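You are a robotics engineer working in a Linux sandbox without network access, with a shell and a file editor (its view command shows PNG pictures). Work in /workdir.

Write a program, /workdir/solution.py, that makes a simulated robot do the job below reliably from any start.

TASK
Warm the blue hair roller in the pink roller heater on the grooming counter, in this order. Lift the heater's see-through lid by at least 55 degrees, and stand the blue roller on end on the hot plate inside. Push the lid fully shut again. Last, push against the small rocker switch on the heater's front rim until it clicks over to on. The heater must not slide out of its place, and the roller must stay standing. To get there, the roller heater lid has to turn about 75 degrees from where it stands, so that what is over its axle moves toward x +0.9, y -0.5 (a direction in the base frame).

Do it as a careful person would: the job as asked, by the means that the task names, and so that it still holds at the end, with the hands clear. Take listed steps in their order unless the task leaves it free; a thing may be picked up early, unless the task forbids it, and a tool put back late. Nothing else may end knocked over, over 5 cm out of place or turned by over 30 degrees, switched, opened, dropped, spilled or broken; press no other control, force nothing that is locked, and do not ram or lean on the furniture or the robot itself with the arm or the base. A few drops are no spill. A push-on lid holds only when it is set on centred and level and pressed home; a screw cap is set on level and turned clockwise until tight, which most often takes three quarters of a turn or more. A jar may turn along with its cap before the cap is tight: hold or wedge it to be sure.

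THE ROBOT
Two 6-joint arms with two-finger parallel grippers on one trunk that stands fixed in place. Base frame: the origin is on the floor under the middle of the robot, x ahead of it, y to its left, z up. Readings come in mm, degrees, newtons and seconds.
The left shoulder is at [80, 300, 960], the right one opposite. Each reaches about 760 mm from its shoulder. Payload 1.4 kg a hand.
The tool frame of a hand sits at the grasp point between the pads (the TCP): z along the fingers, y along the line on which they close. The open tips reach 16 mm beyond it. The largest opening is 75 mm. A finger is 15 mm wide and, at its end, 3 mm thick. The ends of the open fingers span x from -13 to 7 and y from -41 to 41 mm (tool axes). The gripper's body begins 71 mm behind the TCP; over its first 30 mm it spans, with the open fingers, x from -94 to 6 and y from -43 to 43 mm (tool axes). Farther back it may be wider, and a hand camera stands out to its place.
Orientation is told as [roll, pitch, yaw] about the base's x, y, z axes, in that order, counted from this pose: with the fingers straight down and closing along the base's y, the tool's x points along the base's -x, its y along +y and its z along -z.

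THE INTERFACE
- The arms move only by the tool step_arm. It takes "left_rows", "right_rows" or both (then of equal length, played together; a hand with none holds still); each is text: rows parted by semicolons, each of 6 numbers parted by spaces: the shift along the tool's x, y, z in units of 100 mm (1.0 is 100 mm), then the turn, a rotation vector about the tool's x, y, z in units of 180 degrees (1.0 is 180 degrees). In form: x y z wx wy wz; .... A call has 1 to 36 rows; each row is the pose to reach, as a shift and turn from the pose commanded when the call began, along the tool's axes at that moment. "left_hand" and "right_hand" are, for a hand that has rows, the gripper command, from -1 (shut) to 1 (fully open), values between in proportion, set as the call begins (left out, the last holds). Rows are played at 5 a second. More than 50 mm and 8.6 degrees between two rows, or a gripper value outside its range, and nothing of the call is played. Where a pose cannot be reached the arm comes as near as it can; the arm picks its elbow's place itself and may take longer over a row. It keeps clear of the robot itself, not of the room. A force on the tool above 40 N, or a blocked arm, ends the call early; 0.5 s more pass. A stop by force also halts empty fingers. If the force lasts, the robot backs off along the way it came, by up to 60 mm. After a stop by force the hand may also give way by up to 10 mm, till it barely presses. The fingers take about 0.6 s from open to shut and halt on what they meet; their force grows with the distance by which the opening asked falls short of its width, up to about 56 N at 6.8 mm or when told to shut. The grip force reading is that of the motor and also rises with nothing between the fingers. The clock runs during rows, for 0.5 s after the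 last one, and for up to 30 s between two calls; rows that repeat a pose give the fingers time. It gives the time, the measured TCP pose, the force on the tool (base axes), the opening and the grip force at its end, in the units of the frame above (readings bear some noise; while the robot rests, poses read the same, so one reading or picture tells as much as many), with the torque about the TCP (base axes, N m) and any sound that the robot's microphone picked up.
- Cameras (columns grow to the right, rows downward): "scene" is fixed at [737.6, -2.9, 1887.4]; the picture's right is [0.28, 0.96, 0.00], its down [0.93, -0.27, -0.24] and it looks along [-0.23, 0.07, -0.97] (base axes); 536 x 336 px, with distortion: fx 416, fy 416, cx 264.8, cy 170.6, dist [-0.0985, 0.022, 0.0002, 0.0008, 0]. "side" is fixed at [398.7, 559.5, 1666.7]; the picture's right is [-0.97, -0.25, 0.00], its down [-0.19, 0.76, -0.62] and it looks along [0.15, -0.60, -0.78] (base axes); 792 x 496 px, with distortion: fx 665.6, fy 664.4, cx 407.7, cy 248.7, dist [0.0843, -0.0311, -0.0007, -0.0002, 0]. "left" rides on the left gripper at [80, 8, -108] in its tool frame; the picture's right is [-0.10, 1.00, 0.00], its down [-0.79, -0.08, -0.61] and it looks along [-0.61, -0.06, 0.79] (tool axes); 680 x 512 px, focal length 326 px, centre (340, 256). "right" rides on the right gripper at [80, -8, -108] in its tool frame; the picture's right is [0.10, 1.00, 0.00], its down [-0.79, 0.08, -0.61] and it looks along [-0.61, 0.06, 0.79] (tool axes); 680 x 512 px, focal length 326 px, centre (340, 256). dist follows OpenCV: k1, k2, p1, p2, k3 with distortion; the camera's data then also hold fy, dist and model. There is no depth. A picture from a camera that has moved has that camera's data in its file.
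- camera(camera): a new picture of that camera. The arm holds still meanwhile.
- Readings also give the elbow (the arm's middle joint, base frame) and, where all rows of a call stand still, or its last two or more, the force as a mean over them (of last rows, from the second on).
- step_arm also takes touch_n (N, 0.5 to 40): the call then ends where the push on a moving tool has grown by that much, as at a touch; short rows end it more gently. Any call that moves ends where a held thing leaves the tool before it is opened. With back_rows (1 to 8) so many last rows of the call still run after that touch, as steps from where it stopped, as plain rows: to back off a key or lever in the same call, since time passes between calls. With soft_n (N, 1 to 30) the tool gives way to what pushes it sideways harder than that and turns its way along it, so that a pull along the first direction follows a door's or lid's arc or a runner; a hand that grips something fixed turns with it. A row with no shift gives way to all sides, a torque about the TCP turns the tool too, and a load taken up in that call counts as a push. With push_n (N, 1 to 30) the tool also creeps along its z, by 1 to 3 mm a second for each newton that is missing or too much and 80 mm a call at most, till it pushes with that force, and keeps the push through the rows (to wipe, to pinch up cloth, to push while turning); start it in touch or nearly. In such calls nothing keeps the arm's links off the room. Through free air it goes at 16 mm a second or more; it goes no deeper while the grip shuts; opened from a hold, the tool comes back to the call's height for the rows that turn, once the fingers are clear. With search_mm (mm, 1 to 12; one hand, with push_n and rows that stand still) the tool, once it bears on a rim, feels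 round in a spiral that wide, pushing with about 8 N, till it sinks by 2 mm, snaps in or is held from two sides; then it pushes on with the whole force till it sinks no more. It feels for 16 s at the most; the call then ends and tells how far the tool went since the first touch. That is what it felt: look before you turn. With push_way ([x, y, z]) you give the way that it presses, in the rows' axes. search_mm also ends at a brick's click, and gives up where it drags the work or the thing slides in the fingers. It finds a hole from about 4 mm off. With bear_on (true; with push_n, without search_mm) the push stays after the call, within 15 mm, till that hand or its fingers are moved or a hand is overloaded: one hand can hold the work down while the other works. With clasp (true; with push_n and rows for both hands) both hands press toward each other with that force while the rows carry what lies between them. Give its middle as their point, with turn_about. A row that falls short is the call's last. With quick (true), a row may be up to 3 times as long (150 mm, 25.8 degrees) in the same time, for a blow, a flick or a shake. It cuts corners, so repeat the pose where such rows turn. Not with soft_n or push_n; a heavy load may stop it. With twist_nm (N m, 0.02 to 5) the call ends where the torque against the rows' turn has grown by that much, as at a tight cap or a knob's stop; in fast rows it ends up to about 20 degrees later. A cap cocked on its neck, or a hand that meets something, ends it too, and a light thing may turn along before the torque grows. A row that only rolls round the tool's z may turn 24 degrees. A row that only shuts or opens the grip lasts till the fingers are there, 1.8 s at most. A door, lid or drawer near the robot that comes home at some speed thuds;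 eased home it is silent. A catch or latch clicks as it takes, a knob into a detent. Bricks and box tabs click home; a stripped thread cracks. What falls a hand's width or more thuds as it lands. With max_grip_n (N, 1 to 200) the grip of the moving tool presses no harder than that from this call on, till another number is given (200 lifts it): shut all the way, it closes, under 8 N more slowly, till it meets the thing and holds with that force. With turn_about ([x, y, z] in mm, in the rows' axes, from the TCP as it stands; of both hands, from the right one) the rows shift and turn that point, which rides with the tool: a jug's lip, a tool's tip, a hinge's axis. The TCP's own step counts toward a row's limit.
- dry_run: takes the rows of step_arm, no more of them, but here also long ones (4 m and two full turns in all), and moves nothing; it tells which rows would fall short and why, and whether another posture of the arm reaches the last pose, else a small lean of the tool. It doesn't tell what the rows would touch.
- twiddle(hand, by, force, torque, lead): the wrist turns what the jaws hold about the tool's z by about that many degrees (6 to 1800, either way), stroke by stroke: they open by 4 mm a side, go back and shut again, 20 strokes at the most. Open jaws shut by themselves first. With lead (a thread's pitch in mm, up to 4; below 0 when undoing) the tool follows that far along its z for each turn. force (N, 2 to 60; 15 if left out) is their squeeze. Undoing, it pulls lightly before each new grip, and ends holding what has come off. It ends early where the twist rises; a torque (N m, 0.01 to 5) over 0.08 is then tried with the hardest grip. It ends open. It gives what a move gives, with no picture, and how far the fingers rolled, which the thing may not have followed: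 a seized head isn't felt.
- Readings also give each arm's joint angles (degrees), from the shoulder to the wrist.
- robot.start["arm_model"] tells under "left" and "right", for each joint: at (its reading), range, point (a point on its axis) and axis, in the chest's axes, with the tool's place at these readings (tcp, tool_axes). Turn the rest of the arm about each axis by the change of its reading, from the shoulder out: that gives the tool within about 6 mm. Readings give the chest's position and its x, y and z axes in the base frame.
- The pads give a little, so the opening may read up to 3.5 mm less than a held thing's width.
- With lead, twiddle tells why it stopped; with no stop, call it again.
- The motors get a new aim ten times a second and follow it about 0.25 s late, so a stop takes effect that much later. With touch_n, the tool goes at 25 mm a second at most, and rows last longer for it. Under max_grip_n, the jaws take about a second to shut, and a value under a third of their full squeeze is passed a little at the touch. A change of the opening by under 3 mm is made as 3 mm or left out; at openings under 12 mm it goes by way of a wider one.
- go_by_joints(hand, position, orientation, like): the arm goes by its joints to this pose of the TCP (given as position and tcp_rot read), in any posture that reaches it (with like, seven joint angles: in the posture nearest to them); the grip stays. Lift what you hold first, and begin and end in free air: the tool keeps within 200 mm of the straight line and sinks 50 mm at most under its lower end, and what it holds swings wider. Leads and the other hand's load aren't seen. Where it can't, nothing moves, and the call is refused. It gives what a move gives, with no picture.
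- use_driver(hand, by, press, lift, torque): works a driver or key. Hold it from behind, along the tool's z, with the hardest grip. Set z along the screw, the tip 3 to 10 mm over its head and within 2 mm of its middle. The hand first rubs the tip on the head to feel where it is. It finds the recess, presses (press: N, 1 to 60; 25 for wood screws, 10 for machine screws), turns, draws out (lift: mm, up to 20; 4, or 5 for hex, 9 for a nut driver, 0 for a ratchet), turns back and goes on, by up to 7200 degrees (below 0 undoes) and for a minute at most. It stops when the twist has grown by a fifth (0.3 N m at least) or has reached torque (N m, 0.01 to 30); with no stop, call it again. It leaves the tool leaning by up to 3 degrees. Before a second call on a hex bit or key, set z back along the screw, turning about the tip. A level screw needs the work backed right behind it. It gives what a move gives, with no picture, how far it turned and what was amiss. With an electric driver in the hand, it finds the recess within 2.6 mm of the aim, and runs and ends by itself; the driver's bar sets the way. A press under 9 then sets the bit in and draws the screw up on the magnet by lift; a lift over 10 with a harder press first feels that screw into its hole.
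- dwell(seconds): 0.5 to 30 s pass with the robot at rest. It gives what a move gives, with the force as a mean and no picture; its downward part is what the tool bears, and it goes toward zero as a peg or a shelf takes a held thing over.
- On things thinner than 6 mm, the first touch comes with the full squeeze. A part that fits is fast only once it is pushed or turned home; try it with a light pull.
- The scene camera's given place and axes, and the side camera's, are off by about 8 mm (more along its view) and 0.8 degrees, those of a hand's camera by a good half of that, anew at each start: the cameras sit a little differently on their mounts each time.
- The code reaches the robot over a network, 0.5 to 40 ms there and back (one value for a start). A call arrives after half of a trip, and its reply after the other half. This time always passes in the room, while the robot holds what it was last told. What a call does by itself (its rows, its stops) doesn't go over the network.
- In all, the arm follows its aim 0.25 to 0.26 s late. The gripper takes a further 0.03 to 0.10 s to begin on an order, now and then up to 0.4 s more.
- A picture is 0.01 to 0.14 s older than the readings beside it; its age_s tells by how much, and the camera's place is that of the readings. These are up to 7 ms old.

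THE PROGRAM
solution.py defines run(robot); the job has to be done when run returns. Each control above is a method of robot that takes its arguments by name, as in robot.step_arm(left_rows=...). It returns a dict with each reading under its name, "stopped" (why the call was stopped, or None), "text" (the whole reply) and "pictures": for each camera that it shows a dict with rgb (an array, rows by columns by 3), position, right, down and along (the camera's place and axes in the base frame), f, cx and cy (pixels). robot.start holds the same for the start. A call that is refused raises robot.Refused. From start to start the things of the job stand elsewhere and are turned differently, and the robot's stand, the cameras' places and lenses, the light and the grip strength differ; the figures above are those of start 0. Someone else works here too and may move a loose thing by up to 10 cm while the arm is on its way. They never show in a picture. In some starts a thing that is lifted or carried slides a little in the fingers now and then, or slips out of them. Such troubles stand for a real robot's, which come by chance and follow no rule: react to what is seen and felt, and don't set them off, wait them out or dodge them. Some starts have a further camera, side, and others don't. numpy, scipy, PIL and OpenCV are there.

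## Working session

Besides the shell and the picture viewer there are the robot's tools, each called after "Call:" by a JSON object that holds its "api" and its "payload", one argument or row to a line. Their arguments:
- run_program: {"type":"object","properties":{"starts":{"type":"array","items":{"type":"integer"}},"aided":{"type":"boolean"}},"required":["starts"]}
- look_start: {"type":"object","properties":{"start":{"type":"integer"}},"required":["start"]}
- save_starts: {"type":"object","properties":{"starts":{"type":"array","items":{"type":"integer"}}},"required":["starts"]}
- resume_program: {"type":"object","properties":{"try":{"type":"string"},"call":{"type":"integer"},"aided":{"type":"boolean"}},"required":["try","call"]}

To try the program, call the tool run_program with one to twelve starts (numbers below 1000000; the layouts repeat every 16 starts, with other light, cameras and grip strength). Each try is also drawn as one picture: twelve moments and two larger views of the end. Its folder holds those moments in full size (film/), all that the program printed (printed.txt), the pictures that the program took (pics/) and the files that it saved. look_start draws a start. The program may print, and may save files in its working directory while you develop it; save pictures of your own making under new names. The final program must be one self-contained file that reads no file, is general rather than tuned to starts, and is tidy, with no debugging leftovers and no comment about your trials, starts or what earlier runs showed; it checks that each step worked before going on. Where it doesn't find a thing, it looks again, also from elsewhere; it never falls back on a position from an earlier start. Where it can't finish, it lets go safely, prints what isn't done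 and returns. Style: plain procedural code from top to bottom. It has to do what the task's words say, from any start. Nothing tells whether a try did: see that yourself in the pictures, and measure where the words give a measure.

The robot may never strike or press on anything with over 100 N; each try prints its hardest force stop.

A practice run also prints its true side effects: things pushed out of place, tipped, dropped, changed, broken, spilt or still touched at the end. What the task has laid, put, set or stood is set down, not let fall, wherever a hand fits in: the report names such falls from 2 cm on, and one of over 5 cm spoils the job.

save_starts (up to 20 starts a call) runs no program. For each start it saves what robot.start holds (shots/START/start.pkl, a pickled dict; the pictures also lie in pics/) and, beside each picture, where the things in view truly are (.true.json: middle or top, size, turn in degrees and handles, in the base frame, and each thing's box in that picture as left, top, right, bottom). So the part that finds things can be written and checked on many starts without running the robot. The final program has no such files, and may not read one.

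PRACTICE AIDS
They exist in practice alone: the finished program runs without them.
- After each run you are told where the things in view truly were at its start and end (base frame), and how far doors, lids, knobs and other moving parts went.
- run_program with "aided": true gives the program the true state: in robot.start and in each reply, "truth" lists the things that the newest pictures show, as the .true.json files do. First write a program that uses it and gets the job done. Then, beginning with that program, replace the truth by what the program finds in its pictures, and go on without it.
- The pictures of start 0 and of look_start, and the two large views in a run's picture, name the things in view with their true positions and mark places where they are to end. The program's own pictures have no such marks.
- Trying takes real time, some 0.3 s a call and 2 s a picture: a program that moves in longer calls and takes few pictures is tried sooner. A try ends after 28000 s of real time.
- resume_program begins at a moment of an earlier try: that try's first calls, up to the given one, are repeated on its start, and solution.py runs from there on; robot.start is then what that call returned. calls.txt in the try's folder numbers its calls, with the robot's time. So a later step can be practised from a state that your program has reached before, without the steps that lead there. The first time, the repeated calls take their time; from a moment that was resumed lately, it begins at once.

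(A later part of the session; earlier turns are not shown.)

```bash
cd /workdir && ls && wc -l src/*.py && cat build.py && cat src/a_head.py src/e_roller.py
```

```text
ba.pkl
ba.py
backup_dev_014.py
backup_final_021.py
brief.sh
build.py
build_dev.py
cam.py
dev_vis.py
e0.py
e1.py
e2.py
e_bore.py
e_drop.py
e_sw.py
e_sync.py
ev.sh
explore_lib.py
fing.py
fit.py
kin.py
lib.py
logs.py
mont.py
old
pics
runs
sh.sh
shots
show.py
sm.py
solution.py
src
start0
t1.py
t10.py
t11.py
t12.py
t13.py
t14.py
t15.py
t2.py
t20.py
t21.py
t22.py
t23.py
t3.py
t30.py
t31.py
t32.py
t33.py
t34.py
t35.py
t36.py
t37.py
t38.py
t39.py
t4.py
t40.py
t41.py
t42.py
t43.py
t5.py
t6.py
t7.py
t8.py
t9.py
tools_truth.py
v
  133 src/a_head.py
  495 src/b_vision.py
  272 src/c_arm.py
  178 src/d_lid.py
   40 src/dev.py
  358 src/e_roller.py
 1476 total
import sys,re,glob
mode=sys.argv[1]
parts=sorted(glob.glob('src/[a-z]_*.py'))
s=''.join(open(f).read() for f in parts)
if mode=='final':
    import ast
    lines=s.split('\n'); drop=set()
    for n in ast.walk(ast.parse(s)):
        if isinstance(n,ast.Expr) and isinstance(n.value,ast.Call) and getattr(n.value.func,'id','') in('trace','state'):
            drop|=set(range(n.lineno-1,n.end_lineno))
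    s='\n'.join(l for i,l in enumerate(lines) if i not in drop).rstrip('\n')+'\n'
else:
    if mode!='dev': s+=open(mode).read()
    s+=open('src/dev.py').read()
open(sys.argv[2] if len(sys.argv)>2 else 'solution.py','w').write(s); compile(s,'x','exec')
"""Warm the blue hair roller in the pink roller heater.

The left hand works the lid and the switch, the right hand carries the roller.
Lengths are in mm and poses are 4 x 4 matrices. Goals are given in the heater's
frame: origin on the counter under its middle, x toward its hinge, y to the left,
z up. A fixed camera finds the heater. Before each fine move the hand's own camera
is fitted to the heater's outline, which tells where that hand truly is.
"""
import contextlib
import itertools

import cv2
import numpy as np
from scipy.ndimage import gaussian_filter1d, map_coordinates
from scipy.optimize import least_squares
from scipy.spatial.transform import Rotation

COUNTER_Z = 850.0
NEAREST_X, FARTHEST_X = 430.0, 920.0
UP = np.array([0.0, 0.0, 1.0])
FINGERS_DOWN = np.diag([-1.0, 1.0, -1.0])

# The heater's parts as boxes: low corner, high corner, edge radius.
BASE = ((-85, -120, 0), (85, 120, 35), 10.7)
TRAY = ((-42, -115.7, 35), (83.2, 115.7, 66.4), 11.6)
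RIM = ((-39.6, -113.3, 35), (80.8, 113.3, 65), 0.0)
WELL = ((-38.4, -112.1, 35), (79.6, 112.1, 65), 0.0)
LID = ((-40.1, -117.6, 62.4), (86.4, 117.6, 112.3), 14.5)
TAB = ((-61.4, -25, 84.8), (-42, 25, 89.9), 2.0)
ROCKER = ((-75.8, -91.7, 35.5), (-53.6, -78.7, 41.8), 2.0)
PLATE = ((-36, -109.3, 35), (76.6, 109.3, 39), 0.0)
HINGE = np.array([85.2, 0.0, 65.7])
ROCKER_PIVOT = np.array([-64.7, -85.2, 35.0])
ROCKER_OFF, ROCKER_ON = 12.0, -12.0
LAMPS = (((-64.4, -40.0, 35.3), -1), ((-64.4, -19.9, 35.3), 1))

ROLLER_RADIUS, ROLLER_HEIGHT = 17.7, 56.0
# Where the roller's middle is when it stands in the middle of the plate.
PLATE_MIDDLE = np.array([20.3, 0.0, PLATE[1][2] + ROLLER_HEIGHT / 2])

# A finger's outline as its camera sees it (tool axes, y from its inner face).
FINGER = np.array([[-41.7, 0, -36], [-9.1, 0, 12.9], [7.5, 0, 12.3],
                   [7.5, 2.3, 12.3], [7.5, 6.4, -14], [7.5, 18.9, -44]])
FULL_OPENING = 75.0
CAMERA, CAMERA_RADIUS = np.array([80.0, 0.0, -108.0]), 16.0
ARM_REACH = 790.0
GRIP_FORCE = 15.0
FINGER_ROOM = 18.0
HOVER, TRAVEL_HEIGHT = 42.0, 120.0
LEANS = (0, -3, 3, -6, 6, -9, 9)
POOR_MERIT = -35.0
LOWER_TIP = np.array([-3, -FULL_OPENING / 2, 16])
UPPER_PAD = np.array([-3.0, 31.0, 4.0])
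SHUT_TIP = np.array([7.0, 0.0, 16.0])
HEATER_VIEW = {"left": (-150, 0, 155), "right": (-130, -200, 150)}
ROCKER_VIEW = (-116, -85, 103)
LID_WIDE_OPEN, LID_OPEN_ENOUGH = 73.0, 66.0


class Unfinished(Exception):
    """A step could not be done."""


# ---------------------------------------------------------------- geometry

def pose(position=(0, 0, 0), axes=None):
    matrix = np.eye(4)
    matrix[:3, 3] = position
    if axes is not None:
        matrix[:3, :3] = axes
    return matrix


def turn(axis, degrees):
    return Rotation.from_euler(axis, degrees, degrees=True).as_matrix()


def apply(matrix, points):
    return np.asarray(points, float) @ matrix[:3, :3].T + matrix[:3, 3]


def unit(vectors):
    return vectors / np.maximum(np.linalg.norm(vectors, axis=-1, keepdims=True), 1e-9)


def aim(heading, pitch, roll=0.0):
    """Tool axes for fingers that point along a heading, pitch degrees below level."""
    return turn("z", heading) @ turn("y", pitch - 90) @ FINGERS_DOWN @ turn("z", roll)


def tool_pose(point, axes, tool_point=(0, 0, 0)):
    """The pose with these axes that puts a point of the tool at the given point."""
    return pose(np.asarray(point, float) - axes @ np.asarray(tool_point, float), axes)


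def nudged(matrix, change, about):
    """The pose shifted by change[:3] and turned by change[3:6] about a point."""
    axes = Rotation.from_rotvec(change[3:6]).as_matrix()
    return pose(about + change[:3] - axes @ about, axes) @ matrix


def apart(first, second):
    """Distance and angle between two poses."""
    angle = Rotation.from_matrix(first[:3, :3].T @ second[:3, :3]).magnitude()
    return np.linalg.norm(first[:3, 3] - second[:3, 3]), np.degrees(angle)


def poses_along(stops, step):
    """Poses on straight lines from the first stop through the others, at most a step apart."""
    path = []
    for start, end in zip(stops, stops[1:]):
        distance, angle = apart(start, end)
        count = int(max(distance / step, angle / (step / 4.5))) + 1
        spin = Rotation.from_matrix(start[:3, :3].T @ end[:3, :3]).as_rotvec()
        path += [pose(start[:3, 3] + share * (end - start)[:3, 3],
                      start[:3, :3] @ Rotation.from_rotvec(share * spin).as_matrix())
                 for share in np.arange(1, count + 1) / count]
    return path


def swung(pivot, degrees):
    """The motion of a part that turns about an axle along the heater's y."""
    axes = turn("y", degrees)
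    return pose(pivot - axes @ pivot, axes)


def hidden_by(box, eye, points, motion=np.eye(4), stop=False):
    """Whether the lines of sight through the points (with stop: up to them) meet the box."""
    back = np.linalg.inv(motion)
    eye, points = apply(back, eye), apply(back, points)
    ends = [(np.array(corner) - eye) / (points - eye + 1e-9) for corner in box[:2]]
    return np.minimum(*ends).max(1) < np.minimum(np.maximum(*ends).min(1), 1 if stop else np.inf)



# ---------------------------------------------------------------- the roller: where to take and put it

def lying(axis):
    return abs(axis[2]) < 0.7


def best_placing(job, hand, held, leans=(0,)):
    """The best pose that stands the roller on the plate, and its merit.
    held is the roller's middle and axis in the tool's axes."""
    middle, axis = held
    best, most = None, -np.inf
    for x, y, lean in itertools.product(range(-6, 21, 6), range(-80, 41, 10), leans):
        spot = np.array([x, y, PLATE_MIDDLE[2]])
        merit = 10 - abs(y) / 12 - abs(x - 19) / 8 - lean ** 2 / 6
        if merit < most:
            continue
        axes = aim(heading_to(job, hand, spot), 30)
        axes = Rotation.align_vectors([UP], [axes @ axis])[0].as_matrix() @ axes @ turn("y", lean)
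        goal = tool_pose(spot, axes, middle)
        reach = slack(job, hand, pose(HOVER * UP) @ goal)
        room = min(clearance(job, pose(rise * UP) @ goal, 2 * ROLLER_RADIUS + FINGER_ROOM)
                   for rise in (0, HOVER))
        merit += sum(2 * min(spare - 10, 0) + min(spare - 20, 0) / 4 for spare in (reach, room))
        if merit > most:
            best, most = goal, merit
    return best, most


def best_laying(job, hand, held):
    """The best pose that lays the roller on the bare counter near the arm, slantwise, so
    that it can be taken in a grip that stands it up. None if there is no room."""
    middle, axis = held
    spots, room = job["bare"]
    distances = np.linalg.norm(spots[:, :2] - arm_foot(job, hand), axis=1)
    merits = np.minimum(room - 50, 0) / 2 + np.minimum(540 - distances, 0) / 4
    here = true_pose(job, hand)
    best, most = None, 3 * POOR_MERIT
    for index, slant, roll in itertools.product(np.argsort(-merits)[:12], (115, -115, 105, -105),
                                                range(-45, 46, 15)):
        spot = spots[index] + ROLLER_RADIUS * UP
        way = turn("z", heading_to(job, hand, spot) + slant)[:, 0]
        level = Rotation.align_vectors([way, -UP], [axis, UP], weights=[1000, 1])[0]
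        goal = tool_pose(spot, (Rotation.from_rotvec(way * np.radians(roll)) * level).as_matrix(), middle)
        reach = min(slack(job, hand, pose(rise * UP) @ goal) for rise in (0, HOVER))
        merit = (merits[index] + 2 * min(reach - 15, 0) - apart(here, goal)[1] / 10
                 + 2 * min(clearance(job, goal, release_opening(hand)) - 8, 0))
        if merit > most:
            best, most = goal, merit
    trace("laying", most)
    return best


def possible_grips(job, hand, middle, axis):
    """Poses within reach that take the roller by its side or its ends, with their merits."""
    outward = heading_to(job, hand, middle)
    for heading, pitch, sign, by_ends in itertools.product(
            range(-45, 46, 15), range(23, 91, 3), (1, -1), {False, lying(axis)}):
        fingers = aim(outward + heading, pitch)[:, 2]
        across = np.cross(axis, fingers)
        if np.linalg.norm(across) < 0.4 or (by_ends and abs(axis @ fingers) > 0.2):
            continue
        closing = sign * (axis if by_ends else unit(across))
        axes = np.column_stack([unit(np.cross(closing, fingers)), closing, fingers])
        axes[:, 2] = np.cross(axes[:, 0], closing)
        rises = (0,) if by_ends else (-18, -10, 2, 10, 18) if lying(axis) else (2, 6, 10, 14, 18)
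        for rise, depth in itertools.product(rises, (5, 10)):
            goal = tool_pose(middle + rise * axis, axes, (0, 0, depth))
            reach = slack(job, hand, goal)
            for play in (12, 7) if reach > 0 else ():
                opening = min((ROLLER_HEIGHT if by_ends else 2 * ROLLER_RADIUS) + 2 * play, FULL_OPENING)
                room = clearance(job, goal, opening)
                if room > 0:
                    yield {"goal": goal, "opening": opening,
                           "held": (apply(np.linalg.inv(goal), middle), axes.T @ axis),
                           "merit": (2 * min(reach - 15, 0) + 2 * min(room - 8, 0) - abs(rise) / 3
                                     - abs(heading) / 8 - (depth - 5) - (12 - play))}


def best_grip(job, hand, middle, axis):
    """The grip that does best at taking the roller and then standing it on the plate, or None."""
    best, most, placings = None, 3 * POOR_MERIT, {}
    for grip in sorted(possible_grips(job, hand, middle, axis), key=lambda grip: -grip["merit"]):
        if grip["merit"] + max([*placings.values(), 5]) < most:
            break
        onward = POOR_MERIT - 5
        if grip["held"][1][0] < -0.5 and grip["held"][1][2] < 0:
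            kind = tuple(np.round(np.r_[grip["held"][0] / 3, grip["held"][1] * 20]))
            if kind not in placings:
                placings[kind] = best_placing(job, hand, grip["held"], LEANS[:1])[1]
            onward = max(onward, placings[kind])
        if grip["merit"] + onward > most:
            best, most = grip, grip["merit"] + onward
    trace("grip", most, len(placings), *((best["merit"], *best["held"], best["goal"][:3, 2]) if best else ()))
    return best


# ---------------------------------------------------------------- the roller: taking and putting

def sight_roller(job, hand, near, view=None, axis=None, within=150):
    """The roller's middle and axis as the hand's camera sees them, or None."""
    picture, maps = view or hand_view(job, hand)
    camera = true_pose(job, hand) @ hand["mount"]
    guesses = [(UP, 3)] + [(turn("z", yaw)[0], 20) for yaw in range(0, 180, 30)]
    if axis is not None:
        guesses = [(axis, 15)]
    best, least = None, 1.5
    for border in blue_patches(maps, 300)[:4]:
        for guess, spread in guesses:
            middle, seen_axis, error = fit_roller(picture, maps, camera, border, near, guess, spread)
            if axis is None:
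                lowest = (middle[2] - abs(seen_axis[2]) * ROLLER_HEIGHT / 2
                          - np.hypot(*seen_axis[:2]) * ROLLER_RADIUS)
                error += max(min(abs(lowest), abs(lowest - PLATE[1][2])) - 8, 0) / 20
            if error < least and np.linalg.norm(middle - near) < within:
                best, least = (middle, seen_axis), error
    trace("roller", *(best or ()), least)
    return best


def over_plate(point, margin=0.0):
    return np.all(np.abs(point - PLATE_MIDDLE)[:2] < (PLATE[1] - PLATE_MIDDLE)[:2] - margin)


def stands_on_plate(roller):
    return (roller is not None and abs(roller[1][2]) > 0.95 and over_plate(roller[0])
            and abs(roller[0][2] - PLATE_MIDDLE[2]) < 15)


def look_at(job, hand, place, axis=UP):
    """Takes the hand's camera before a place, if it can along an axis; gives the view."""
    heading = heading_to(job, hand, place)
    goals = [pose(place * [1, 1, 0] - back * turn("z", heading + swing)[:, 0] + height * UP,
                  aim(heading + swing, pitch))
             for swing in (0, -25, 25, -50, 50) for back in (80, 110, 140) for height in (118, 150)
             for pitch in range(50, 25, -5)]
    travel(job, hand, max(goals, key=lambda goal: min(slack(job, hand, goal), 12)
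                          + min(clearance(job, goal, FULL_OPENING), 30)
                          + 25 * min(abs(unit(goal[:2, 2]) @ axis[:2]), 0.8)),
           opening=FULL_OPENING)
    return hand_view(job, hand)


def inspect_roller(job, hand, place):
    """The middle of the roller near a place, and its axis toward its upper end, or None."""
    roller = sight_roller(job, hand, place, look_at(job, hand, place))
    if roller is None or not lying(roller[1]):
        return roller
    view = look_at(job, hand, *roller)
    roller = sight_roller(job, hand, roller[0], view)
    if roller is None or not lying(roller[1]):
        return roller
    middle = np.append(roller[0][:2], ROLLER_RADIUS + PLATE[1][2] * (roller[0][2] > BASE[1][2]))
    return middle, toward_bore(*view, true_pose(job, hand) @ hand["mount"], *roller)


def find_roller(job):
    """Gives a hand that has the roller in sight, the roller's middle and axis, and a grip
    for it; None if no hand sees it and can take it."""
    for overview in overviews(job):
        to_heater, seen = np.linalg.inv(job["heater"]), False
        job["tall"] = [(apply(to_heater, foot), radius) for foot, radius in tall_things(*overview)]
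        spots, room = bare_spots(*overview)
        job["bare"] = apply(to_heater, spots), room
        for place in apply(to_heater, np.reshape(roller_places(*overview), (-1, 3))):
            for name in ("left", "right") if place[1] > BASE[0][1] else ("right", "left"):
                hand = job["hands"][name]
                if np.linalg.norm(place[:2] - arm_foot(job, hand)) > ARM_REACH:
                    continue
                sight_heater(job, hand)
                roller = inspect_roller(job, hand, place)
                if roller is not None:
                    grip, seen = best_grip(job, hand, *roller), True
                    if grip is not None:
                        return hand, roller, grip
                park(job, hand)
        if seen:
            break
    return None


def holds_roller(hand):
    return hand["held"] is not None and 24 < hand["opening"] < ROLLER_HEIGHT + 6


def release_opening(hand):
    return min(hand["opening"] + FINGER_ROOM, FULL_OPENING)


def check_hold(job, hand, view=None):
    """Looks how the roller lies in the fingers now; whether it is still there."""
    tool, seen = true_pose(job, hand), None
    if holds_roller(hand):
        middle, axis = hand["held"]
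        seen = sight_roller(job, hand, apply(tool, middle), view, tool[:3, :3] @ axis, within=35)
    else:
        hand["held"] = None
    if seen is not None:
        hand["held"] = apply(np.linalg.inv(tool), seen[0]), tool[:3, :3].T @ seen[1]
        trace("held", *hand["held"])
    return hand["held"] is not None


def pick_roller(job, hand, roller, grip):
    """Closes in on the roller, looking again at each stop, and lifts it; whether it is held."""
    goal, (middle, axis) = grip["goal"], roller
    for back in (65, 27, 0):
        stop = goal @ pose((0, 0, -back))
        if back > 50:
            travel(job, hand, stop, step=20, opening=grip["opening"])
        else:
            move(job, hand, stop, step=15)
        settle(job, hand, stop, within=3 if back else 2, tries=1 if back else 4)
        seen = sight_roller(job, hand, middle, within=30 if back > 50 else 15)
        state(job, hand, "approach")
        if seen is None or abs(seen[1] @ axis) < 0.9:
            move(job, hand, goal @ pose((0, 0, -65)), step=15)
            return False
        seen_axis = seen[1] * np.sign(seen[1] @ axis)
        goal = nudged(goal, np.r_[seen[0] - middle, np.cross(axis, seen_axis) * UP], middle)
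        middle, axis = seen[0], seen_axis
    settle(job, hand, goal, within=2, tries=2)
    set_fingers(job, hand, 0, max_grip_n=GRIP_FORCE)
    hand["taken_at"] = true_pose(job, hand)
    hand["held"] = apply(np.linalg.inv(hand["taken_at"]), middle), grip["held"][1]
    state(job, hand, "gripped", "scene")
    shift(job, hand, 50 * UP, step=12)
    state(job, hand, "lifted")
    return check_hold(job, hand)


def set_down(job, hand, goal):
    """Lowers the held roller at the goal until it bears, lets go and backs off."""
    middle = hand["held"][0]
    advance(job, hand, pose(14 * UP) @ goal, step=8)
    for _ in range(12):
        before = true_pose(job, hand)
        short = apply(goal, middle) - apply(before, middle)
        near = short[2] > -5
        state(job, hand, "lower %.1f" % -short[2], "scene")
        shift(job, hand, 5 * pressing_way(goal) if near else np.append(np.clip(0.7 * short[:2], -3, 3), -5),
              step=5, rest=0)
        stalled = before[2, 3] - true_pose(job, hand)[2, 3] < 1
        if not holds_roller(hand) or (stalled and (near or (hand["read"] - hand["aim"])[2, 3] > 22)):
            break
    tool = true_pose(job, hand)
    state(job, hand, "down", "scene")
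    set_fingers(job, hand, release_opening(hand))
    hand["held"] = None
    state(job, hand, "released", "scene")
    shift(job, hand, -40 * tool[:3, 2] + 20 * UP, step=10, rest=0)
    move(job, hand, pose(-70 * tool[:3, 2] + 40 * UP) @ tool, step=20)


def put_at(job, hand, goal):
    """Carries the held roller over the goal and sets it down there."""
    travel(job, hand, pose(HOVER * UP) @ goal, step=20)
    if check_hold(job, hand):
        set_down(job, hand, goal)


def place_roller(job, hand):
    """Carries the held roller to the plate; whether it got there and was set down.
    Held so that it cannot be stood up, it is laid down for a better grip instead."""
    goal, merit = best_placing(job, hand, hand["held"], LEANS)
    trace("placing", merit, goal[:3, 3], goal[:3, 2])
    if merit < POOR_MERIT:
        laying = best_laying(job, hand, hand["held"])
        put_at(job, hand, hand["taken_at"] if laying is None else laying)
        return False
    hover = pose(HOVER * UP) @ goal
    heading = heading_to(job, hand, goal[:3, 3])
    before_heater = pose(hover[:3, 3] + turn("z", heading) @ (-100, 0, 25), aim(heading, 33))
    if not over_plate(true_pose(job, hand)[:3, 3], -30):
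        travel(job, hand, before_heater, step=20)
        view = hand_view(job, hand)
        known = register(job, hand, view, afresh=True)
        if not check_hold(job, hand, view):
            return False
        if not known:
            put_at(job, hand, hand["taken_at"])
            return False
        state(job, hand, "carry")
    move(job, hand, hover, step=20)
    view = hand_view(job, hand)
    register(job, hand, view)
    if not check_hold(job, hand, view):
        return False
    set_down(job, hand, best_placing(job, hand, hand["held"], LEANS)[0])
    return True


def load_roller(job):
    """Takes the roller from wherever it is, until the left hand sees it stand on the plate.
    One that has fallen onto the plate is taken again and set down."""
    left, misses = job["hands"]["left"], 0
    for attempt in range(10):
        found, placed = find_roller(job), False
        if found is not None:
            hand, roller, grip = found
            placed = pick_roller(job, hand, roller, grip) and place_roller(job, hand)
            park(job, hand)
        if placed or found is None or attempt > 3:
            if stands_on_plate(sight_roller(job, left, PLATE_MIDDLE, sight_heater(job, left))):
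                return
            park(job, left)
        misses += found is None
        if misses == 3:
            break
    raise Unfinished("no hand gets the roller to stand on the hot plate")


def roller_left_out(job):
    """Whether an overview shows the roller beside the heater."""
    places = np.reshape(roller_places(*next(overviews(job))), (-1, 3))
    return np.any(box_distance(BASE, apply(np.linalg.inv(job["heater"]), places)) > 15)


# ---------------------------------------------------------------- the job

def let_go(job):
    """Puts back what a hand still holds, and takes both hands away."""
    for hand in job["hands"].values():
        try:
            if holds_roller(hand):
                put_at(job, hand, hand["taken_at"])
            park(job, hand)
        except job["robot"].Refused as refusal:
            print("The", hand["name"], "hand could not be taken away:", refusal)


def run(robot):
    job = begin(robot)
    left = job["hands"]["left"]
    steps = ["open the lid", "stand the roller on the hot plate", "shut the lid", "switch on"]
    done = 0
    try:
        for hand in job["hands"].values():
            get_ready(job, hand)
        find_heater(job)
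        for _ in range(2):
            done = 0
            open_lid(job, left)
            done = 1
            load_roller(job)
            done = 2
            close_lid(job, left)
            if not roller_left_out(job):
                break
        else:
            done = 1
            raise Unfinished("the roller does not stay in the heater")
        done = 3
        switch_on(job, left)
    except (Unfinished, robot.Refused) as trouble:
        let_go(job)
        print("Not done: %s (%s)." % (", ".join(steps[done:]), trouble))
```

```bash
cd /workdir && cat src/b_vision.py
```

```text
# ---------------------------------------------------------------- pictures

def camera_pose(picture):
    axes = np.column_stack([picture[key] for key in ("right", "down", "along")])
    return pose(picture["position"], Rotation.from_matrix(axes).as_matrix())


def project(picture, camera, points):
    seen = (np.asarray(points, float) - camera[:3, 3]) @ camera[:3, :3]
    depth = np.maximum(seen[..., 2], 1.0)
    x, y = seen[..., 0] / depth, seen[..., 1] / depth
    if "dist" in picture:
        k1, k2, p1, p2, k3 = picture["dist"]
        r2 = np.minimum(x * x + y * y, 1.5)
        scale = 1 + r2 * (k1 + r2 * (k2 + r2 * k3))
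        x, y = (x * scale + 2 * p1 * x * y + p2 * (r2 + 2 * x * x),
                y * scale + 2 * p2 * x * y + p1 * (r2 + 2 * y * y))
    return np.stack([picture["f"] * x + picture["cx"],
                     picture.get("fy", picture["f"]) * y + picture["cy"]], -1)


def sight_lines(picture, camera, pixels):
    lens = np.array([[picture["f"], 0, picture["cx"]],
                     [0, picture.get("fy", picture["f"]), picture["cy"]], [0, 0, 1.0]])
    flat = cv2.undistortPoints(np.asarray(pixels, float).reshape(-1, 1, 2), lens,
                               np.array(picture.get("dist", [0] * 5), float))[:, 0]
    return unit(np.c_[flat, np.ones(len(flat))] @ camera[:3, :3].T)


def at_height(picture, camera, pixels, height):
    lines = sight_lines(picture, camera, pixels)
    return camera[:3, 3] + lines * ((height - camera[2, 3]) / np.minimum(lines[:, 2:], -1e-3))


def sample(image, pixels, outside=0.0):
    return map_coordinates(image, [pixels[..., 1], pixels[..., 0]], order=1, cval=outside)


def colour_maps(picture):
    """Colour measures that hardly depend on the light, and what is free to be seen."""
    level = np.log(cv2.GaussianBlur(picture["rgb"].astype(np.float32), (0, 0), 0.8) + 8)
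    red, green, blue = level[..., 0], level[..., 1], level[..., 2]
    pink = red + blue - 2 * green
    pink -= np.percentile(pink, 25)
    blueness = blue - np.maximum(red, green)
    blueness -= np.median(blueness)
    light = level.mean(2)
    robot = ((light < np.median(light[:300]) - 0.55) & (cv2.GaussianBlur(pink, (0, 0), 2) < 0.2)
             & (blueness < 0.28)).astype(np.uint8)
    robot = cv2.morphologyEx(robot, cv2.MORPH_OPEN, np.ones((5, 5), np.uint8))
    covered = robot | cv2.erode((blueness > 0.3).astype(np.uint8), np.ones((3, 3), np.uint8))
    free = 1 - cv2.dilate(covered, np.ones((9, 9), np.uint8))
    return {"pink": pink, "red": red, "blue": blueness, "teal": green - red, "light": light,
            "robot": robot, "free": free.astype(np.float32)}


def peak_offsets(steps, strength):
    """Where each row of strength peaks, finer than the steps, and how high."""
    rows = np.arange(len(strength))
    best = (strength * (1 - 0.3 * (steps / steps[-1]) ** 2)).argmax(1)
    inner = np.clip(best, 1, len(steps) - 2)
    before, peak, after = (strength[rows, inner + k] for k in (-1, 0, 1))
    shift = 0.5 * (before - after) / np.minimum(before - 2 * peak + after, -1e-6)
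    sound = (best == inner) & (before > 0) & (after > 0)
    return steps[inner] + np.clip(shift, -1, 1) * (steps[1] - steps[0]), peak * sound


def fit_mount(picture, told, opening):
    """The hand camera's true pose on its tool, from the outline of the fingers."""
    points, ways = [], []
    for side in (1, -1):
        corners = (FINGER + [0, opening / 2, 0]) * [1, side, 1]
        for start, end, count in zip(corners, corners[1:], (14, 4, 4, 8, 14)):
            points.extend(np.linspace(start, end, count + 4)[2:-2])
            ways.extend([unit(end - start) * side] * count)
    points, ways = np.array(points), np.array(ways)
    light = np.sqrt(cv2.GaussianBlur(picture["rgb"].astype(np.float32).mean(2), (0, 0), 0.7))
    spread = np.array([4, 4, 4, 0.005, 0.005, 0.005])
    change = np.zeros(6)
    for width in (32, 16, 8, 5, 3):
        camera = nudged(told, change, told[:3, 3])
        pixels = project(picture, camera, points)
        normals = unit(project(picture, camera, points + ways) - pixels)[:, ::-1] * [1, -1]
        steps = np.arange(-width, width + 0.1, 0.5)
        across = pixels[:, None] + steps[None, :, None] * normals[:, None]
        offsets, strength = peak_offsets(steps, sample(light, across + normals[:, None])
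                                         - sample(light, across - normals[:, None]))
        found, good = pixels + offsets[:, None] * normals, strength > 0.6

        def misfit(trial):
            off = project(picture, nudged(told, trial, told[:3, 3]), points) - found
            return np.r_[(off * normals).sum(1) * good / 0.7, trial / spread]

        change = least_squares(misfit, change, loss="soft_l1", x_scale=spread).x
    matched = good & (np.abs(misfit(change)[:-6]) < 1.5)
    return nudged(told, change, told[:3, 3]) if matched.mean() > 0.7 else None


# ---------------------------------------------------------------- the heater's outline

# How the picture changes across an edge, from the part outward.
PINK_FALLS, PINK_RISES, LIGHT_FALLS = 0, 1, 2


def box_outline(box, eye, motion=np.eye(4), spacing=4.0, upright_only=False):
    """Points on the outline of a rounded box seen from eye, with outward normals."""
    radius = box[2]
    low, high = np.array(box[0], float) + radius, np.array(box[1], float) - radius
    if upright_only:
        low[2], high[2] = box[0][2] + 2, box[1][2] - 2
    eye = apply(np.linalg.inv(motion), eye)
    points, normals = [np.zeros((0, 3))], [np.zeros((0, 3))]
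    for along in ((2,) if upright_only else (0, 1, 2)):
        others = [(along + 1) % 3, (along + 2) % 3]
        for signs in itertools.product((-1, 1), repeat=2):
            start = low.copy()
            start[others] = np.where(np.array(signs) > 0, high[others], low[others])
            end = start.copy()
            end[along] = high[along]
            facing = (eye - start)[others] * signs > 0
            if facing[0] != facing[1]:
                normal = unit(np.cross(end - start, start - eye))
                normal *= np.sign(normal[others] @ signs)
                points.append(spaced(start, end, spacing) + radius * normal)
                normals.append(np.tile(normal, (len(points[-1]), 1)))
    return apply(motion, np.vstack(points)), np.vstack(normals) @ motion[:3, :3].T


def spaced(start, end, spacing):
    count = int(np.linalg.norm(end - start) / spacing) + 1
    return start + np.outer((np.arange(count) + 0.5) / count, end - start)


def top_edges(box, eye, near):
    """Points on the near or the far top edges of a box, with normals that point up."""
    low, high = np.array(box[0], float), np.array(box[1], float)
    points, normals = [np.zeros((0, 3))], [np.zeros((0, 3))]
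    for across, sign in itertools.product((0, 1), (-1, 1)):
        start, end = low + 12, high - 12
        start[2] = end[2] = box[1][2]
        start[across] = end[across] = (high if sign > 0 else low)[across]
        if (eye - start)[across] * sign * (1 if near else -1) > 15:
            normal = unit(np.cross(end - start, start - eye))
            points.append(spaced(start, end, 4.0))
            normals.append(np.tile(normal * np.sign(normal[2]), (len(points[-1]), 1)))
    return np.vstack(points), np.vstack(normals)


def heater_outline(eye, lid_angle, rocker_angle, from_afar=False):
    """The heater's edges that show from eye: points, outward normals and kinds."""
    lid = swung(HINGE, lid_angle)
    parts = []

    def add(edges, kind, shown):
        points, normals = edges
        keep = shown(points + 3 * normals)
        parts.append((points[keep], normals[keep], np.full(keep.sum(), kind)))

    def behind(box, points, motion=np.eye(4)):
        return hidden_by(box, eye, points, motion)

    add(box_outline(BASE, eye), PINK_FALLS, lambda p: ~behind(TRAY, p) & ~behind(LID, p, lid))
    add(box_outline(TRAY, eye, upright_only=True), PINK_FALLS,
        lambda p: ~behind(BASE, p) & ((lid_angle < 5) | ~behind(LID, p, lid)))
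    add(box_outline(ROCKER, eye, swung(ROCKER_PIVOT, rocker_angle), 2.0), PINK_RISES,
        lambda p: (behind(BASE, p) | behind(TRAY, p)) & (eye[0] < 0) & (p[:, 2] > 33))
    if lid_angle < 5:
        front_wall = (TRAY[0], (TRAY[0][0] + 1, TRAY[1][1], TRAY[1][2]))
        add(top_edges(TRAY, eye, near=True), LIGHT_FALLS, lambda p: ~behind(TAB, p))
        add(box_outline(TAB, eye, lid, 2.0), LIGHT_FALLS,
            lambda p: behind(LID, p, lid) & ~behind(front_wall, p))
    else:
        opening = (np.add(TRAY[0], (8, 8, 30)), np.add(TRAY[1], (-8, -8, 0)))
        add(top_edges(WELL, eye, near=True), PINK_FALLS, lambda p: behind(PLATE, p))
        add(top_edges(PLATE, eye, near=False), PINK_RISES, lambda p: behind(opening, p))
        add(top_edges(RIM, eye, near=False), PINK_FALLS,
            lambda p: ~behind(LID, p, lid) & ~behind(BASE, p))
    if from_afar:
        add(box_outline(LID, eye, lid), PINK_FALLS,
            lambda p: ~behind(BASE, p) & ~behind(TRAY, p) & ~behind(TAB, p, lid))
    return tuple(np.concatenate(column) for column in zip(*parts))


def outline_in_picture(picture, camera, points, normals):
    """Pixels of outline points and the outline's normals there."""
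    pixels = project(picture, camera, points)
    along = unit(np.cross(normals, points - camera[:3, 3]))
    across = unit(project(picture, camera, points + along) - pixels)[:, ::-1] * [1, -1]
    outward = project(picture, camera, points + normals) - pixels
    return pixels, across * np.sign((outward * across).sum(1))[:, None]


def match_edges(picture, maps, camera, outline, width):
    """Looks for the outline within width pixels; gives the points, pixels and normals
    of what was found, and how many points were free to be seen."""
    points, normals, kinds = outline
    pixels, across = outline_in_picture(picture, camera, points, normals)
    steps = np.arange(-width - 3, width + 3.1, 0.5)
    strips = (pixels[:, None, None] + steps[:, None, None] * across[:, None, None]
              + np.arange(-2, 3)[:, None] * (across[:, ::-1] * [1, -1])[:, None, None])
    pink, red, free = (sample(maps[key], strips).mean(2) for key in ("pink", "red", "free"))
    kinds = kinds[:, None]
    level = np.where(kinds == LIGHT_FALLS, red, np.where(kinds == PINK_RISES, -pink, pink))
    beside_pink = np.where(kinds == PINK_RISES, pink[:, 12:], pink[:, :-12]) > 0.15
    clear = np.minimum(free[:, 3:-9], free[:, 9:-3]) > 0.99
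    offsets, strength = peak_offsets(steps[6:-6],
                                     (level[:, 3:-9] - level[:, 9:-3]) * beside_pink * clear)
    good = strength > 0.06
    found = pixels + offsets[:, None] * across
    return points[good], found[good], across[good], clear[:, clear.shape[1] // 2].sum()


def match_lamps(picture, maps, camera, width):
    """Looks for the green and the red lamp; gives them in the form of match_edges."""
    points, found, across = [], [], []
    size = 2 * width + 5
    for lamp, sign in LAMPS:
        x, y = np.round(project(picture, camera, lamp)).astype(int)
        window = np.s_[max(y - size, 0):max(y + size + 1, 0), max(x - size, 0):max(x + size + 1, 0)]
        patch, free = maps["pink"][window], maps["free"][window]
        if patch.shape != (2 * size + 1, 2 * size + 1) or not free[size, size]:
            continue
        patch = sign * (patch - np.median(patch)) * free
        labels = cv2.connectedComponents((patch > patch.max() / 2).astype(np.uint8))[1]
        spot = np.argwhere(labels == labels.flat[patch.argmax()])
        if patch.max() > 0.2 and len(spot) < 150:
            points += [lamp] * 10
            found += [spot.mean(0)[::-1] + [x - size, y - size]] * 10
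            across += [(1, 0), (0, 1)] * 5
    return np.reshape(points, (-1, 3)), np.reshape(found, (-1, 2)), np.reshape(across, (-1, 2))


def best_guesses(picture, maps, camera, about, outline, guesses, count):
    """Those of many small camera motions that lay the outline best on the picture's edges."""
    points, normals, kinds = outline
    across = outline_in_picture(picture, camera, points, normals)[1]
    across[kinds == PINK_RISES] *= -1
    blur = picture["f"] / 110 if "dist" not in picture else 1.5
    pink = cv2.GaussianBlur(((maps["pink"] > 0.17) & (maps["pink"] < 0.9)).astype(np.float32),
                            (0, 0), blur)
    slopes = []
    for key in ("pink", "red"):
        slope = np.dstack(np.gradient(cv2.GaussianBlur(maps[key], (0, 0), blur))[::-1])
        weight = np.minimum(2 * pink, 1) * maps["free"] / np.sqrt((slope ** 2).sum(2) + 0.015 ** 2)
        slopes.append(np.pad(slope * weight[..., None], ((1, 1), (1, 1), (0, 0))))
    moved = about + np.einsum("kji,knj->kni", Rotation.from_rotvec(guesses[:, 3:]).as_matrix(),
                              points - about - guesses[:, None, :3])
    pixels = project(picture, camera, moved)
    x, y = (np.clip(np.round(pixels[..., k]) + 1, 0, slopes[0].shape[1 - k] - 1).astype(int)
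            for k in (0, 1))
    agree = -(np.array(slopes)[(kinds == LIGHT_FALLS).astype(int), y, x] * across).sum(2)
    score = (np.maximum(agree, 0) ** 2).sum(1)
    best = []
    for _ in range(count):
        index = score.argmax()
        best.append(guesses[index])
        score[np.median(np.abs(pixels - pixels[index]).max(2), axis=1) < 4 * blur] = -1
    return best


def fit_heater(picture, maps, camera, about, spread, outline_from, guesses=None):
    """The motion of the camera about a point that explains the heater in the picture.
    Gives the motion, its standard deviations, and the count and share of matched edges."""
    starts = [np.zeros(6)]
    if guesses is not None:
        starts = best_guesses(picture, maps, camera, about, outline_from(camera[:3, 3]), guesses, 4)
    best = (np.zeros(6), spread, 0, 0.0)
    for change in starts:
        for width in ((6, 4, 3, 3) if "dist" in picture else (14, 10, 8, 5, 3, 3)):
            now = nudged(camera, change, about)
            *edges, in_view = match_edges(picture, maps, now, outline_from(now[:3, 3]), width)
            points, found, across = (np.concatenate(pair) for pair in
                                     zip(edges, match_lamps(picture, maps, now, width)))

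            def pixel_misfit(trial):
                off = project(picture, nudged(camera, trial, about), points) - found
                return (off * across).sum(1)

            def misfit(trial):
                off = pixel_misfit(trial) / (width / 4)
                return np.r_[0.5 * np.sign(off) * np.sqrt(np.log1p(off ** 2)), trial / spread]

            result = least_squares(misfit, change, x_scale=spread)
            change = result.x
        matched = np.abs(pixel_misfit(change)) < 1.2
        if matched.sum() > best[2]:
            doubt = np.sqrt(np.diag(np.linalg.inv(result.jac.T @ result.jac)))
            best = (change, doubt, matched.sum(), matched[:len(edges[0])].sum() / max(in_view, 1))
    return best


def counter_plan(height):
    """A grid of points 5 mm apart, at a height over the counter (base frame)."""
    xs, ys = np.meshgrid(np.arange(300, 1100, 5.0), np.arange(-750, 750, 5.0), indexing="ij")
    return np.dstack([xs, ys, np.full(xs.shape, COUNTER_Z + height)])


def heater_from_afar(picture, maps, camera, lid_angle):
    """The heater's pose on the counter in an overview, or None."""
    plan = counter_plan(50)
    xs, ys = plan[..., 0], plan[..., 1]
    pink = (sample(maps["pink"], project(picture, camera, plan)) > 0.14).astype(np.float32)
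    around = np.dstack(np.meshgrid(*[np.arange(-180, 181, 5.0)] * 2, indexing="ij"))
    yaws = np.arange(-90, 90, 6)
    scores = []
    for yaw in yaws:
        beyond = (np.abs(around @ turn("z", yaw)[:2, :2]) - BASE[1][:2]).max(2)
        shape = (beyond < 0) - 1.0 * ((beyond > 10) & (beyond < 45))
        scores.append(cv2.filter2D(pink, -1, shape / (beyond < 0).sum(),
                                   borderType=cv2.BORDER_CONSTANT))
    scores = np.array(scores) * (xs < FARTHEST_X)
    small = np.arange(-20, 21, 5)
    guesses = np.array([[x, y, 0, 0, 0, np.radians(yaw)]
                        for x in small for y in small for yaw in (-9, -6, -3, 0, 3, 6, 9)])
    best, most = None, 0
    for _ in range(3):
        k, i, j = np.unravel_index(scores.argmax(), scores.shape)
        if scores[k, i, j] < 0.5:
            break
        heater = pose([xs[i, j], ys[i, j], COUNTER_Z], turn("z", yaws[k]))
        change, _, count, share = fit_heater(
            picture, maps, np.linalg.inv(heater) @ camera, np.zeros(3),
            np.array([20, 20, 3, 0.01, 0.01, 0.1]),
            lambda eye: heater_outline(eye, lid_angle, ROCKER_OFF, from_afar=True), guesses)
        trace("afar", yaws[k], scores[k, i, j], change[:3], count, share)
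        if count > max(most, 80) and share > 0.45:
            flat = nudged(np.eye(4), change * [1, 1, 0, 0, 0, 1], np.zeros(3))
            best, most = heater @ np.linalg.inv(flat), count
        scores[:, np.hypot(xs - xs[i, j], ys - ys[i, j]) < 120] = 0
    return best


def edge_score(picture, maps, camera, outline):
    """How well an outline lies on edges of the picture."""
    points, normals, kinds = outline
    pixels, across = outline_in_picture(picture, camera, points, normals)
    inner, outer = pixels - 1.5 * across, pixels + 1.5 * across
    pink, red = (sample(maps[key], inner) - sample(maps[key], outer) for key in ("pink", "red"))
    step = np.choose(kinds, [pink, -pink, red])
    beside_pink = sample(maps["pink"], np.where(kinds[:, None] == PINK_RISES, outer, inner)) > 0.12
    return np.sum(np.tanh(np.maximum(step, 0) / 0.2) ** 2 * beside_pink
                  * (sample(maps["free"], pixels) > 0.99))


def lid_outline(eye, angle):
    lid = swung(HINGE, angle)
    points, normals = box_outline(LID, eye, lid)
    keep = ~(hidden_by(BASE, eye, points) | hidden_by(TRAY, eye, points)
             | hidden_by(TAB, eye, points, lid))
    tab, tab_normals = box_outline(TAB, eye, lid, 1.0)
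    on_lid = hidden_by(LID, eye, tab + 2 * tab_normals, lid)
    return (np.vstack([points[keep], tab]), np.vstack([normals[keep], tab_normals]),
            np.r_[np.full(keep.sum(), PINK_FALLS), np.where(on_lid, LIGHT_FALLS, PINK_FALLS)])


def lid_angle_seen(picture, maps, camera):
    angles = np.arange(-2, 97, 0.5)
    scores = [edge_score(picture, maps, camera, lid_outline(camera[:3, 3], a)) for a in angles]
    return angles[np.argmax(gaussian_filter1d(scores, 1.0, mode="nearest"))]


def rocker_angle_seen(picture, maps, camera):
    """From the front, the white rocker covers more of the picture when it is on."""
    shapes = []
    for angle in (ROCKER_OFF, ROCKER_ON):
        corners = apply(swung(ROCKER_PIVOT, angle), list(itertools.product(*zip(*ROCKER[:2]))))
        corners[:, 2] = np.maximum(corners[:, 2], BASE[1][2])
        hull = cv2.convexHull(np.round(project(picture, camera, corners)).astype(np.int32))
        shapes.append(cv2.fillConvexPoly(np.zeros(maps["pink"].shape, np.uint8), hull, 1))
    off, on = shapes
    around = cv2.dilate(on, np.ones((15, 15), np.uint8)) > cv2.dilate(on, np.ones((7, 7), np.uint8))
    if not (on > off).any():
        return ROCKER_OFF
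    white = maps["pink"] < (np.median(maps["pink"][around]) + np.median(maps["pink"][off > 0])) / 2
    trace("rocker", white[on > off].mean(), white[off > 0].mean())
    return ROCKER_ON if white[on > off].mean() > 0.45 else ROCKER_OFF


# ---------------------------------------------------------------- the roller's outline

def blue_patches(maps, smallest):
    """The borders of the blue patches, the largest first, without their paler reflections."""
    blue = maps["blue"]
    count, labels, stats, _ = cv2.connectedComponentsWithStats((blue > 0.22).astype(np.uint8))
    patches = []
    for label in sorted(range(1, count), key=lambda k: -stats[k, cv2.CC_STAT_AREA])[:30]:
        inside = labels == label
        level = np.percentile(blue[inside], 75)
        core = cv2.morphologyEx((inside & (blue > 0.78 * level)).astype(np.uint8), cv2.MORPH_OPEN,
                                np.ones((3, 3), np.uint8))
        patch = cv2.dilate(core, np.ones((5, 5), np.uint8)) & (blue > 0.48 * level)
        if level > 0.32 and patch.sum() >= smallest:
            borders = cv2.findContours(patch, cv2.RETR_EXTERNAL, cv2.CHAIN_APPROX_NONE)[0]
            patches.append(max(borders, key=cv2.contourArea)[:, 0].astype(float))
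    return patches


def hidden_by_heater(eye, points):
    """Whether the heater's base or a wall of its tray may stand between the eye and the points."""
    top = TRAY[1][2] + 3
    tray = (TRAY[0], (*TRAY[1][:2], top))
    mouth = ((*WELL[0][:2], top), (*WELL[1][:2], top + 0.1))
    base, tray, mouth = (hidden_by(box, eye, points, stop=True) for box in (BASE, tray, mouth))
    return (base | tray) & ~mouth


def fit_roller(picture, maps, camera, border, near, axis, tilt_spread):
    """Fits a cylinder into the planes that touch a patch's border; it may reach beyond them
    where the fingers or the tray hide it. Gives its middle, its axis and the misfit in pixels."""
    eye, lines = camera[:3, 3], sight_lines(picture, camera, border)
    toward = unit(lines.mean(0))
    sideways = np.linalg.svd(toward[None])[2][1:]
    angles = np.radians(np.arange(0, 360, 7.5))
    ways = np.c_[np.cos(angles), np.sin(angles)] @ sideways
    reach = (lines @ ways.T / (lines @ toward)[:, None]).max(0)
    planes = unit(ways - reach[:, None] * toward)
    tilts = np.linalg.svd(axis[None])[2][1:]

    def touching(state):
        now = unit(axis + state[3:] @ tilts)
        along = (planes @ now)[:, None]
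        return (state[:3] + np.sign(along) * now * ROLLER_HEIGHT / 2
                + unit(planes - along * now) * ROLLER_RADIUS)

    def beyond(state):
        return (((touching(state) - eye) * planes).sum(1) * picture["f"]
                / np.linalg.norm(state[:3] - eye))

    def misfit(state):
        off = beyond(state)
        softened = np.where(off > 0, 2 * np.sqrt(np.log1p((off / 2) ** 2)) * weight, off)
        return np.r_[softened, 2 * state[3:] / np.radians(tilt_spread)]

    state = np.r_[eye + min(np.linalg.norm(near - eye), 27 / reach.mean()) * toward, 0, 0]
    open_view = 1.0 - cv2.dilate(maps["robot"], np.ones((7, 7), np.uint8))
    for _ in range(3):
        weight = ((sample(open_view, project(picture, camera, touching(state))) > 0.5)
                  & ~hidden_by_heater(eye, touching(state)))
        state = least_squares(misfit, state, x_scale=[1, 1, 1, 0.03, 0.03]).x
    error = np.sqrt((misfit(state) ** 2).sum() / max(weight.sum() - 5, 1))
    return state[:3], unit(axis + state[3:] @ tilts), error


def toward_bore(picture, maps, camera, middle, axis):
    """The axis pointed at the roller's upper end. That has a bore; the lower end is even."""
    axis = axis * np.sign(axis @ (camera[:3, 3] - middle))
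    angles = np.radians(np.arange(0, 360, 15))
    circle = np.c_[np.cos(angles), np.sin(angles)] @ np.linalg.svd(axis[None])[2][1:]
    face = middle + axis * ROLLER_HEIGHT / 2
    inner, outer = (np.median(sample(maps["light"], project(picture, camera, face + radius * circle)))
                    for radius in (5, 13))
    trace("bore", outer - inner, axis @ unit(camera[:3, 3] - middle))
    return axis if outer - inner > 0.17 else -axis


def roller_places(picture, maps, camera):
    """Places of blue things of the roller's size in an overview, the likeliest first."""
    found = []
    for border in blue_patches(maps, 40):
        middle = (border.min(0) + border.max(0)) / 2
        place = at_height(picture, camera, middle, COUNTER_Z + ROLLER_HEIGHT / 2)[0]
        size = (np.sqrt(cv2.contourArea(cv2.convexHull(border.astype(np.float32))))
                * np.linalg.norm(place - camera[:3, 3]) / picture["f"])
        trace("blue", place, size)
        if NEAREST_X < place[0] < FARTHEST_X and abs(place[1]) < 650 and 22 < size < 70:
            found.append((abs(size - 40), place))
    return [place for _, place in sorted(found, key=lambda entry: entry[0])]


def tall_things(picture, maps, camera):
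    """The feet and radii of the teal toothbrush and beaker in an overview."""
    teal = (maps["teal"] > np.median(maps["teal"]) + 0.28) & (maps["blue"] < 0.3)
    under_camera, things = np.append(camera[:2, 3], COUNTER_Z), []
    for border in cv2.findContours(teal.astype(np.uint8), cv2.RETR_EXTERNAL, cv2.CHAIN_APPROX_NONE)[0]:
        outline = at_height(picture, camera, border[:, 0], COUNTER_Z) - under_camera
        radius = np.clip(min(cv2.minAreaRect(outline[:, :2].astype(np.float32))[1]) / 2, 14, 45)
        foot = (under_camera + outline[np.linalg.norm(outline, axis=1).argmin()]
                + radius * unit(outline.mean(0)))
        if len(border) > 25 and NEAREST_X < foot[0] < FARTHEST_X + 50:
            things.append((foot, radius))
    return things


def bare_spots(picture, maps, camera):
    """Points of the counter where nothing lies, and the room around each."""
    plan = counter_plan(0)
    pixels = project(picture, camera, plan)
    even = ((np.hypot(*np.gradient(sample(maps["light"], pixels))) < 0.09)
            & (np.abs(sample(maps["pink"], pixels, 1)) < 0.11)
            & (np.abs(sample(maps["teal"], pixels) - np.median(maps["teal"])) < 0.2))
    labels = cv2.connectedComponents(even.astype(np.uint8), connectivity=4)[1]
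    counter = labels == np.bincount(labels[even], minlength=1).argmax()
    room = 5 * cv2.distanceTransform((counter & even).astype(np.uint8), cv2.DIST_L2, 5)[::3, ::3]
    return plan[::3, ::3][room > 30], room[room > 30]
```

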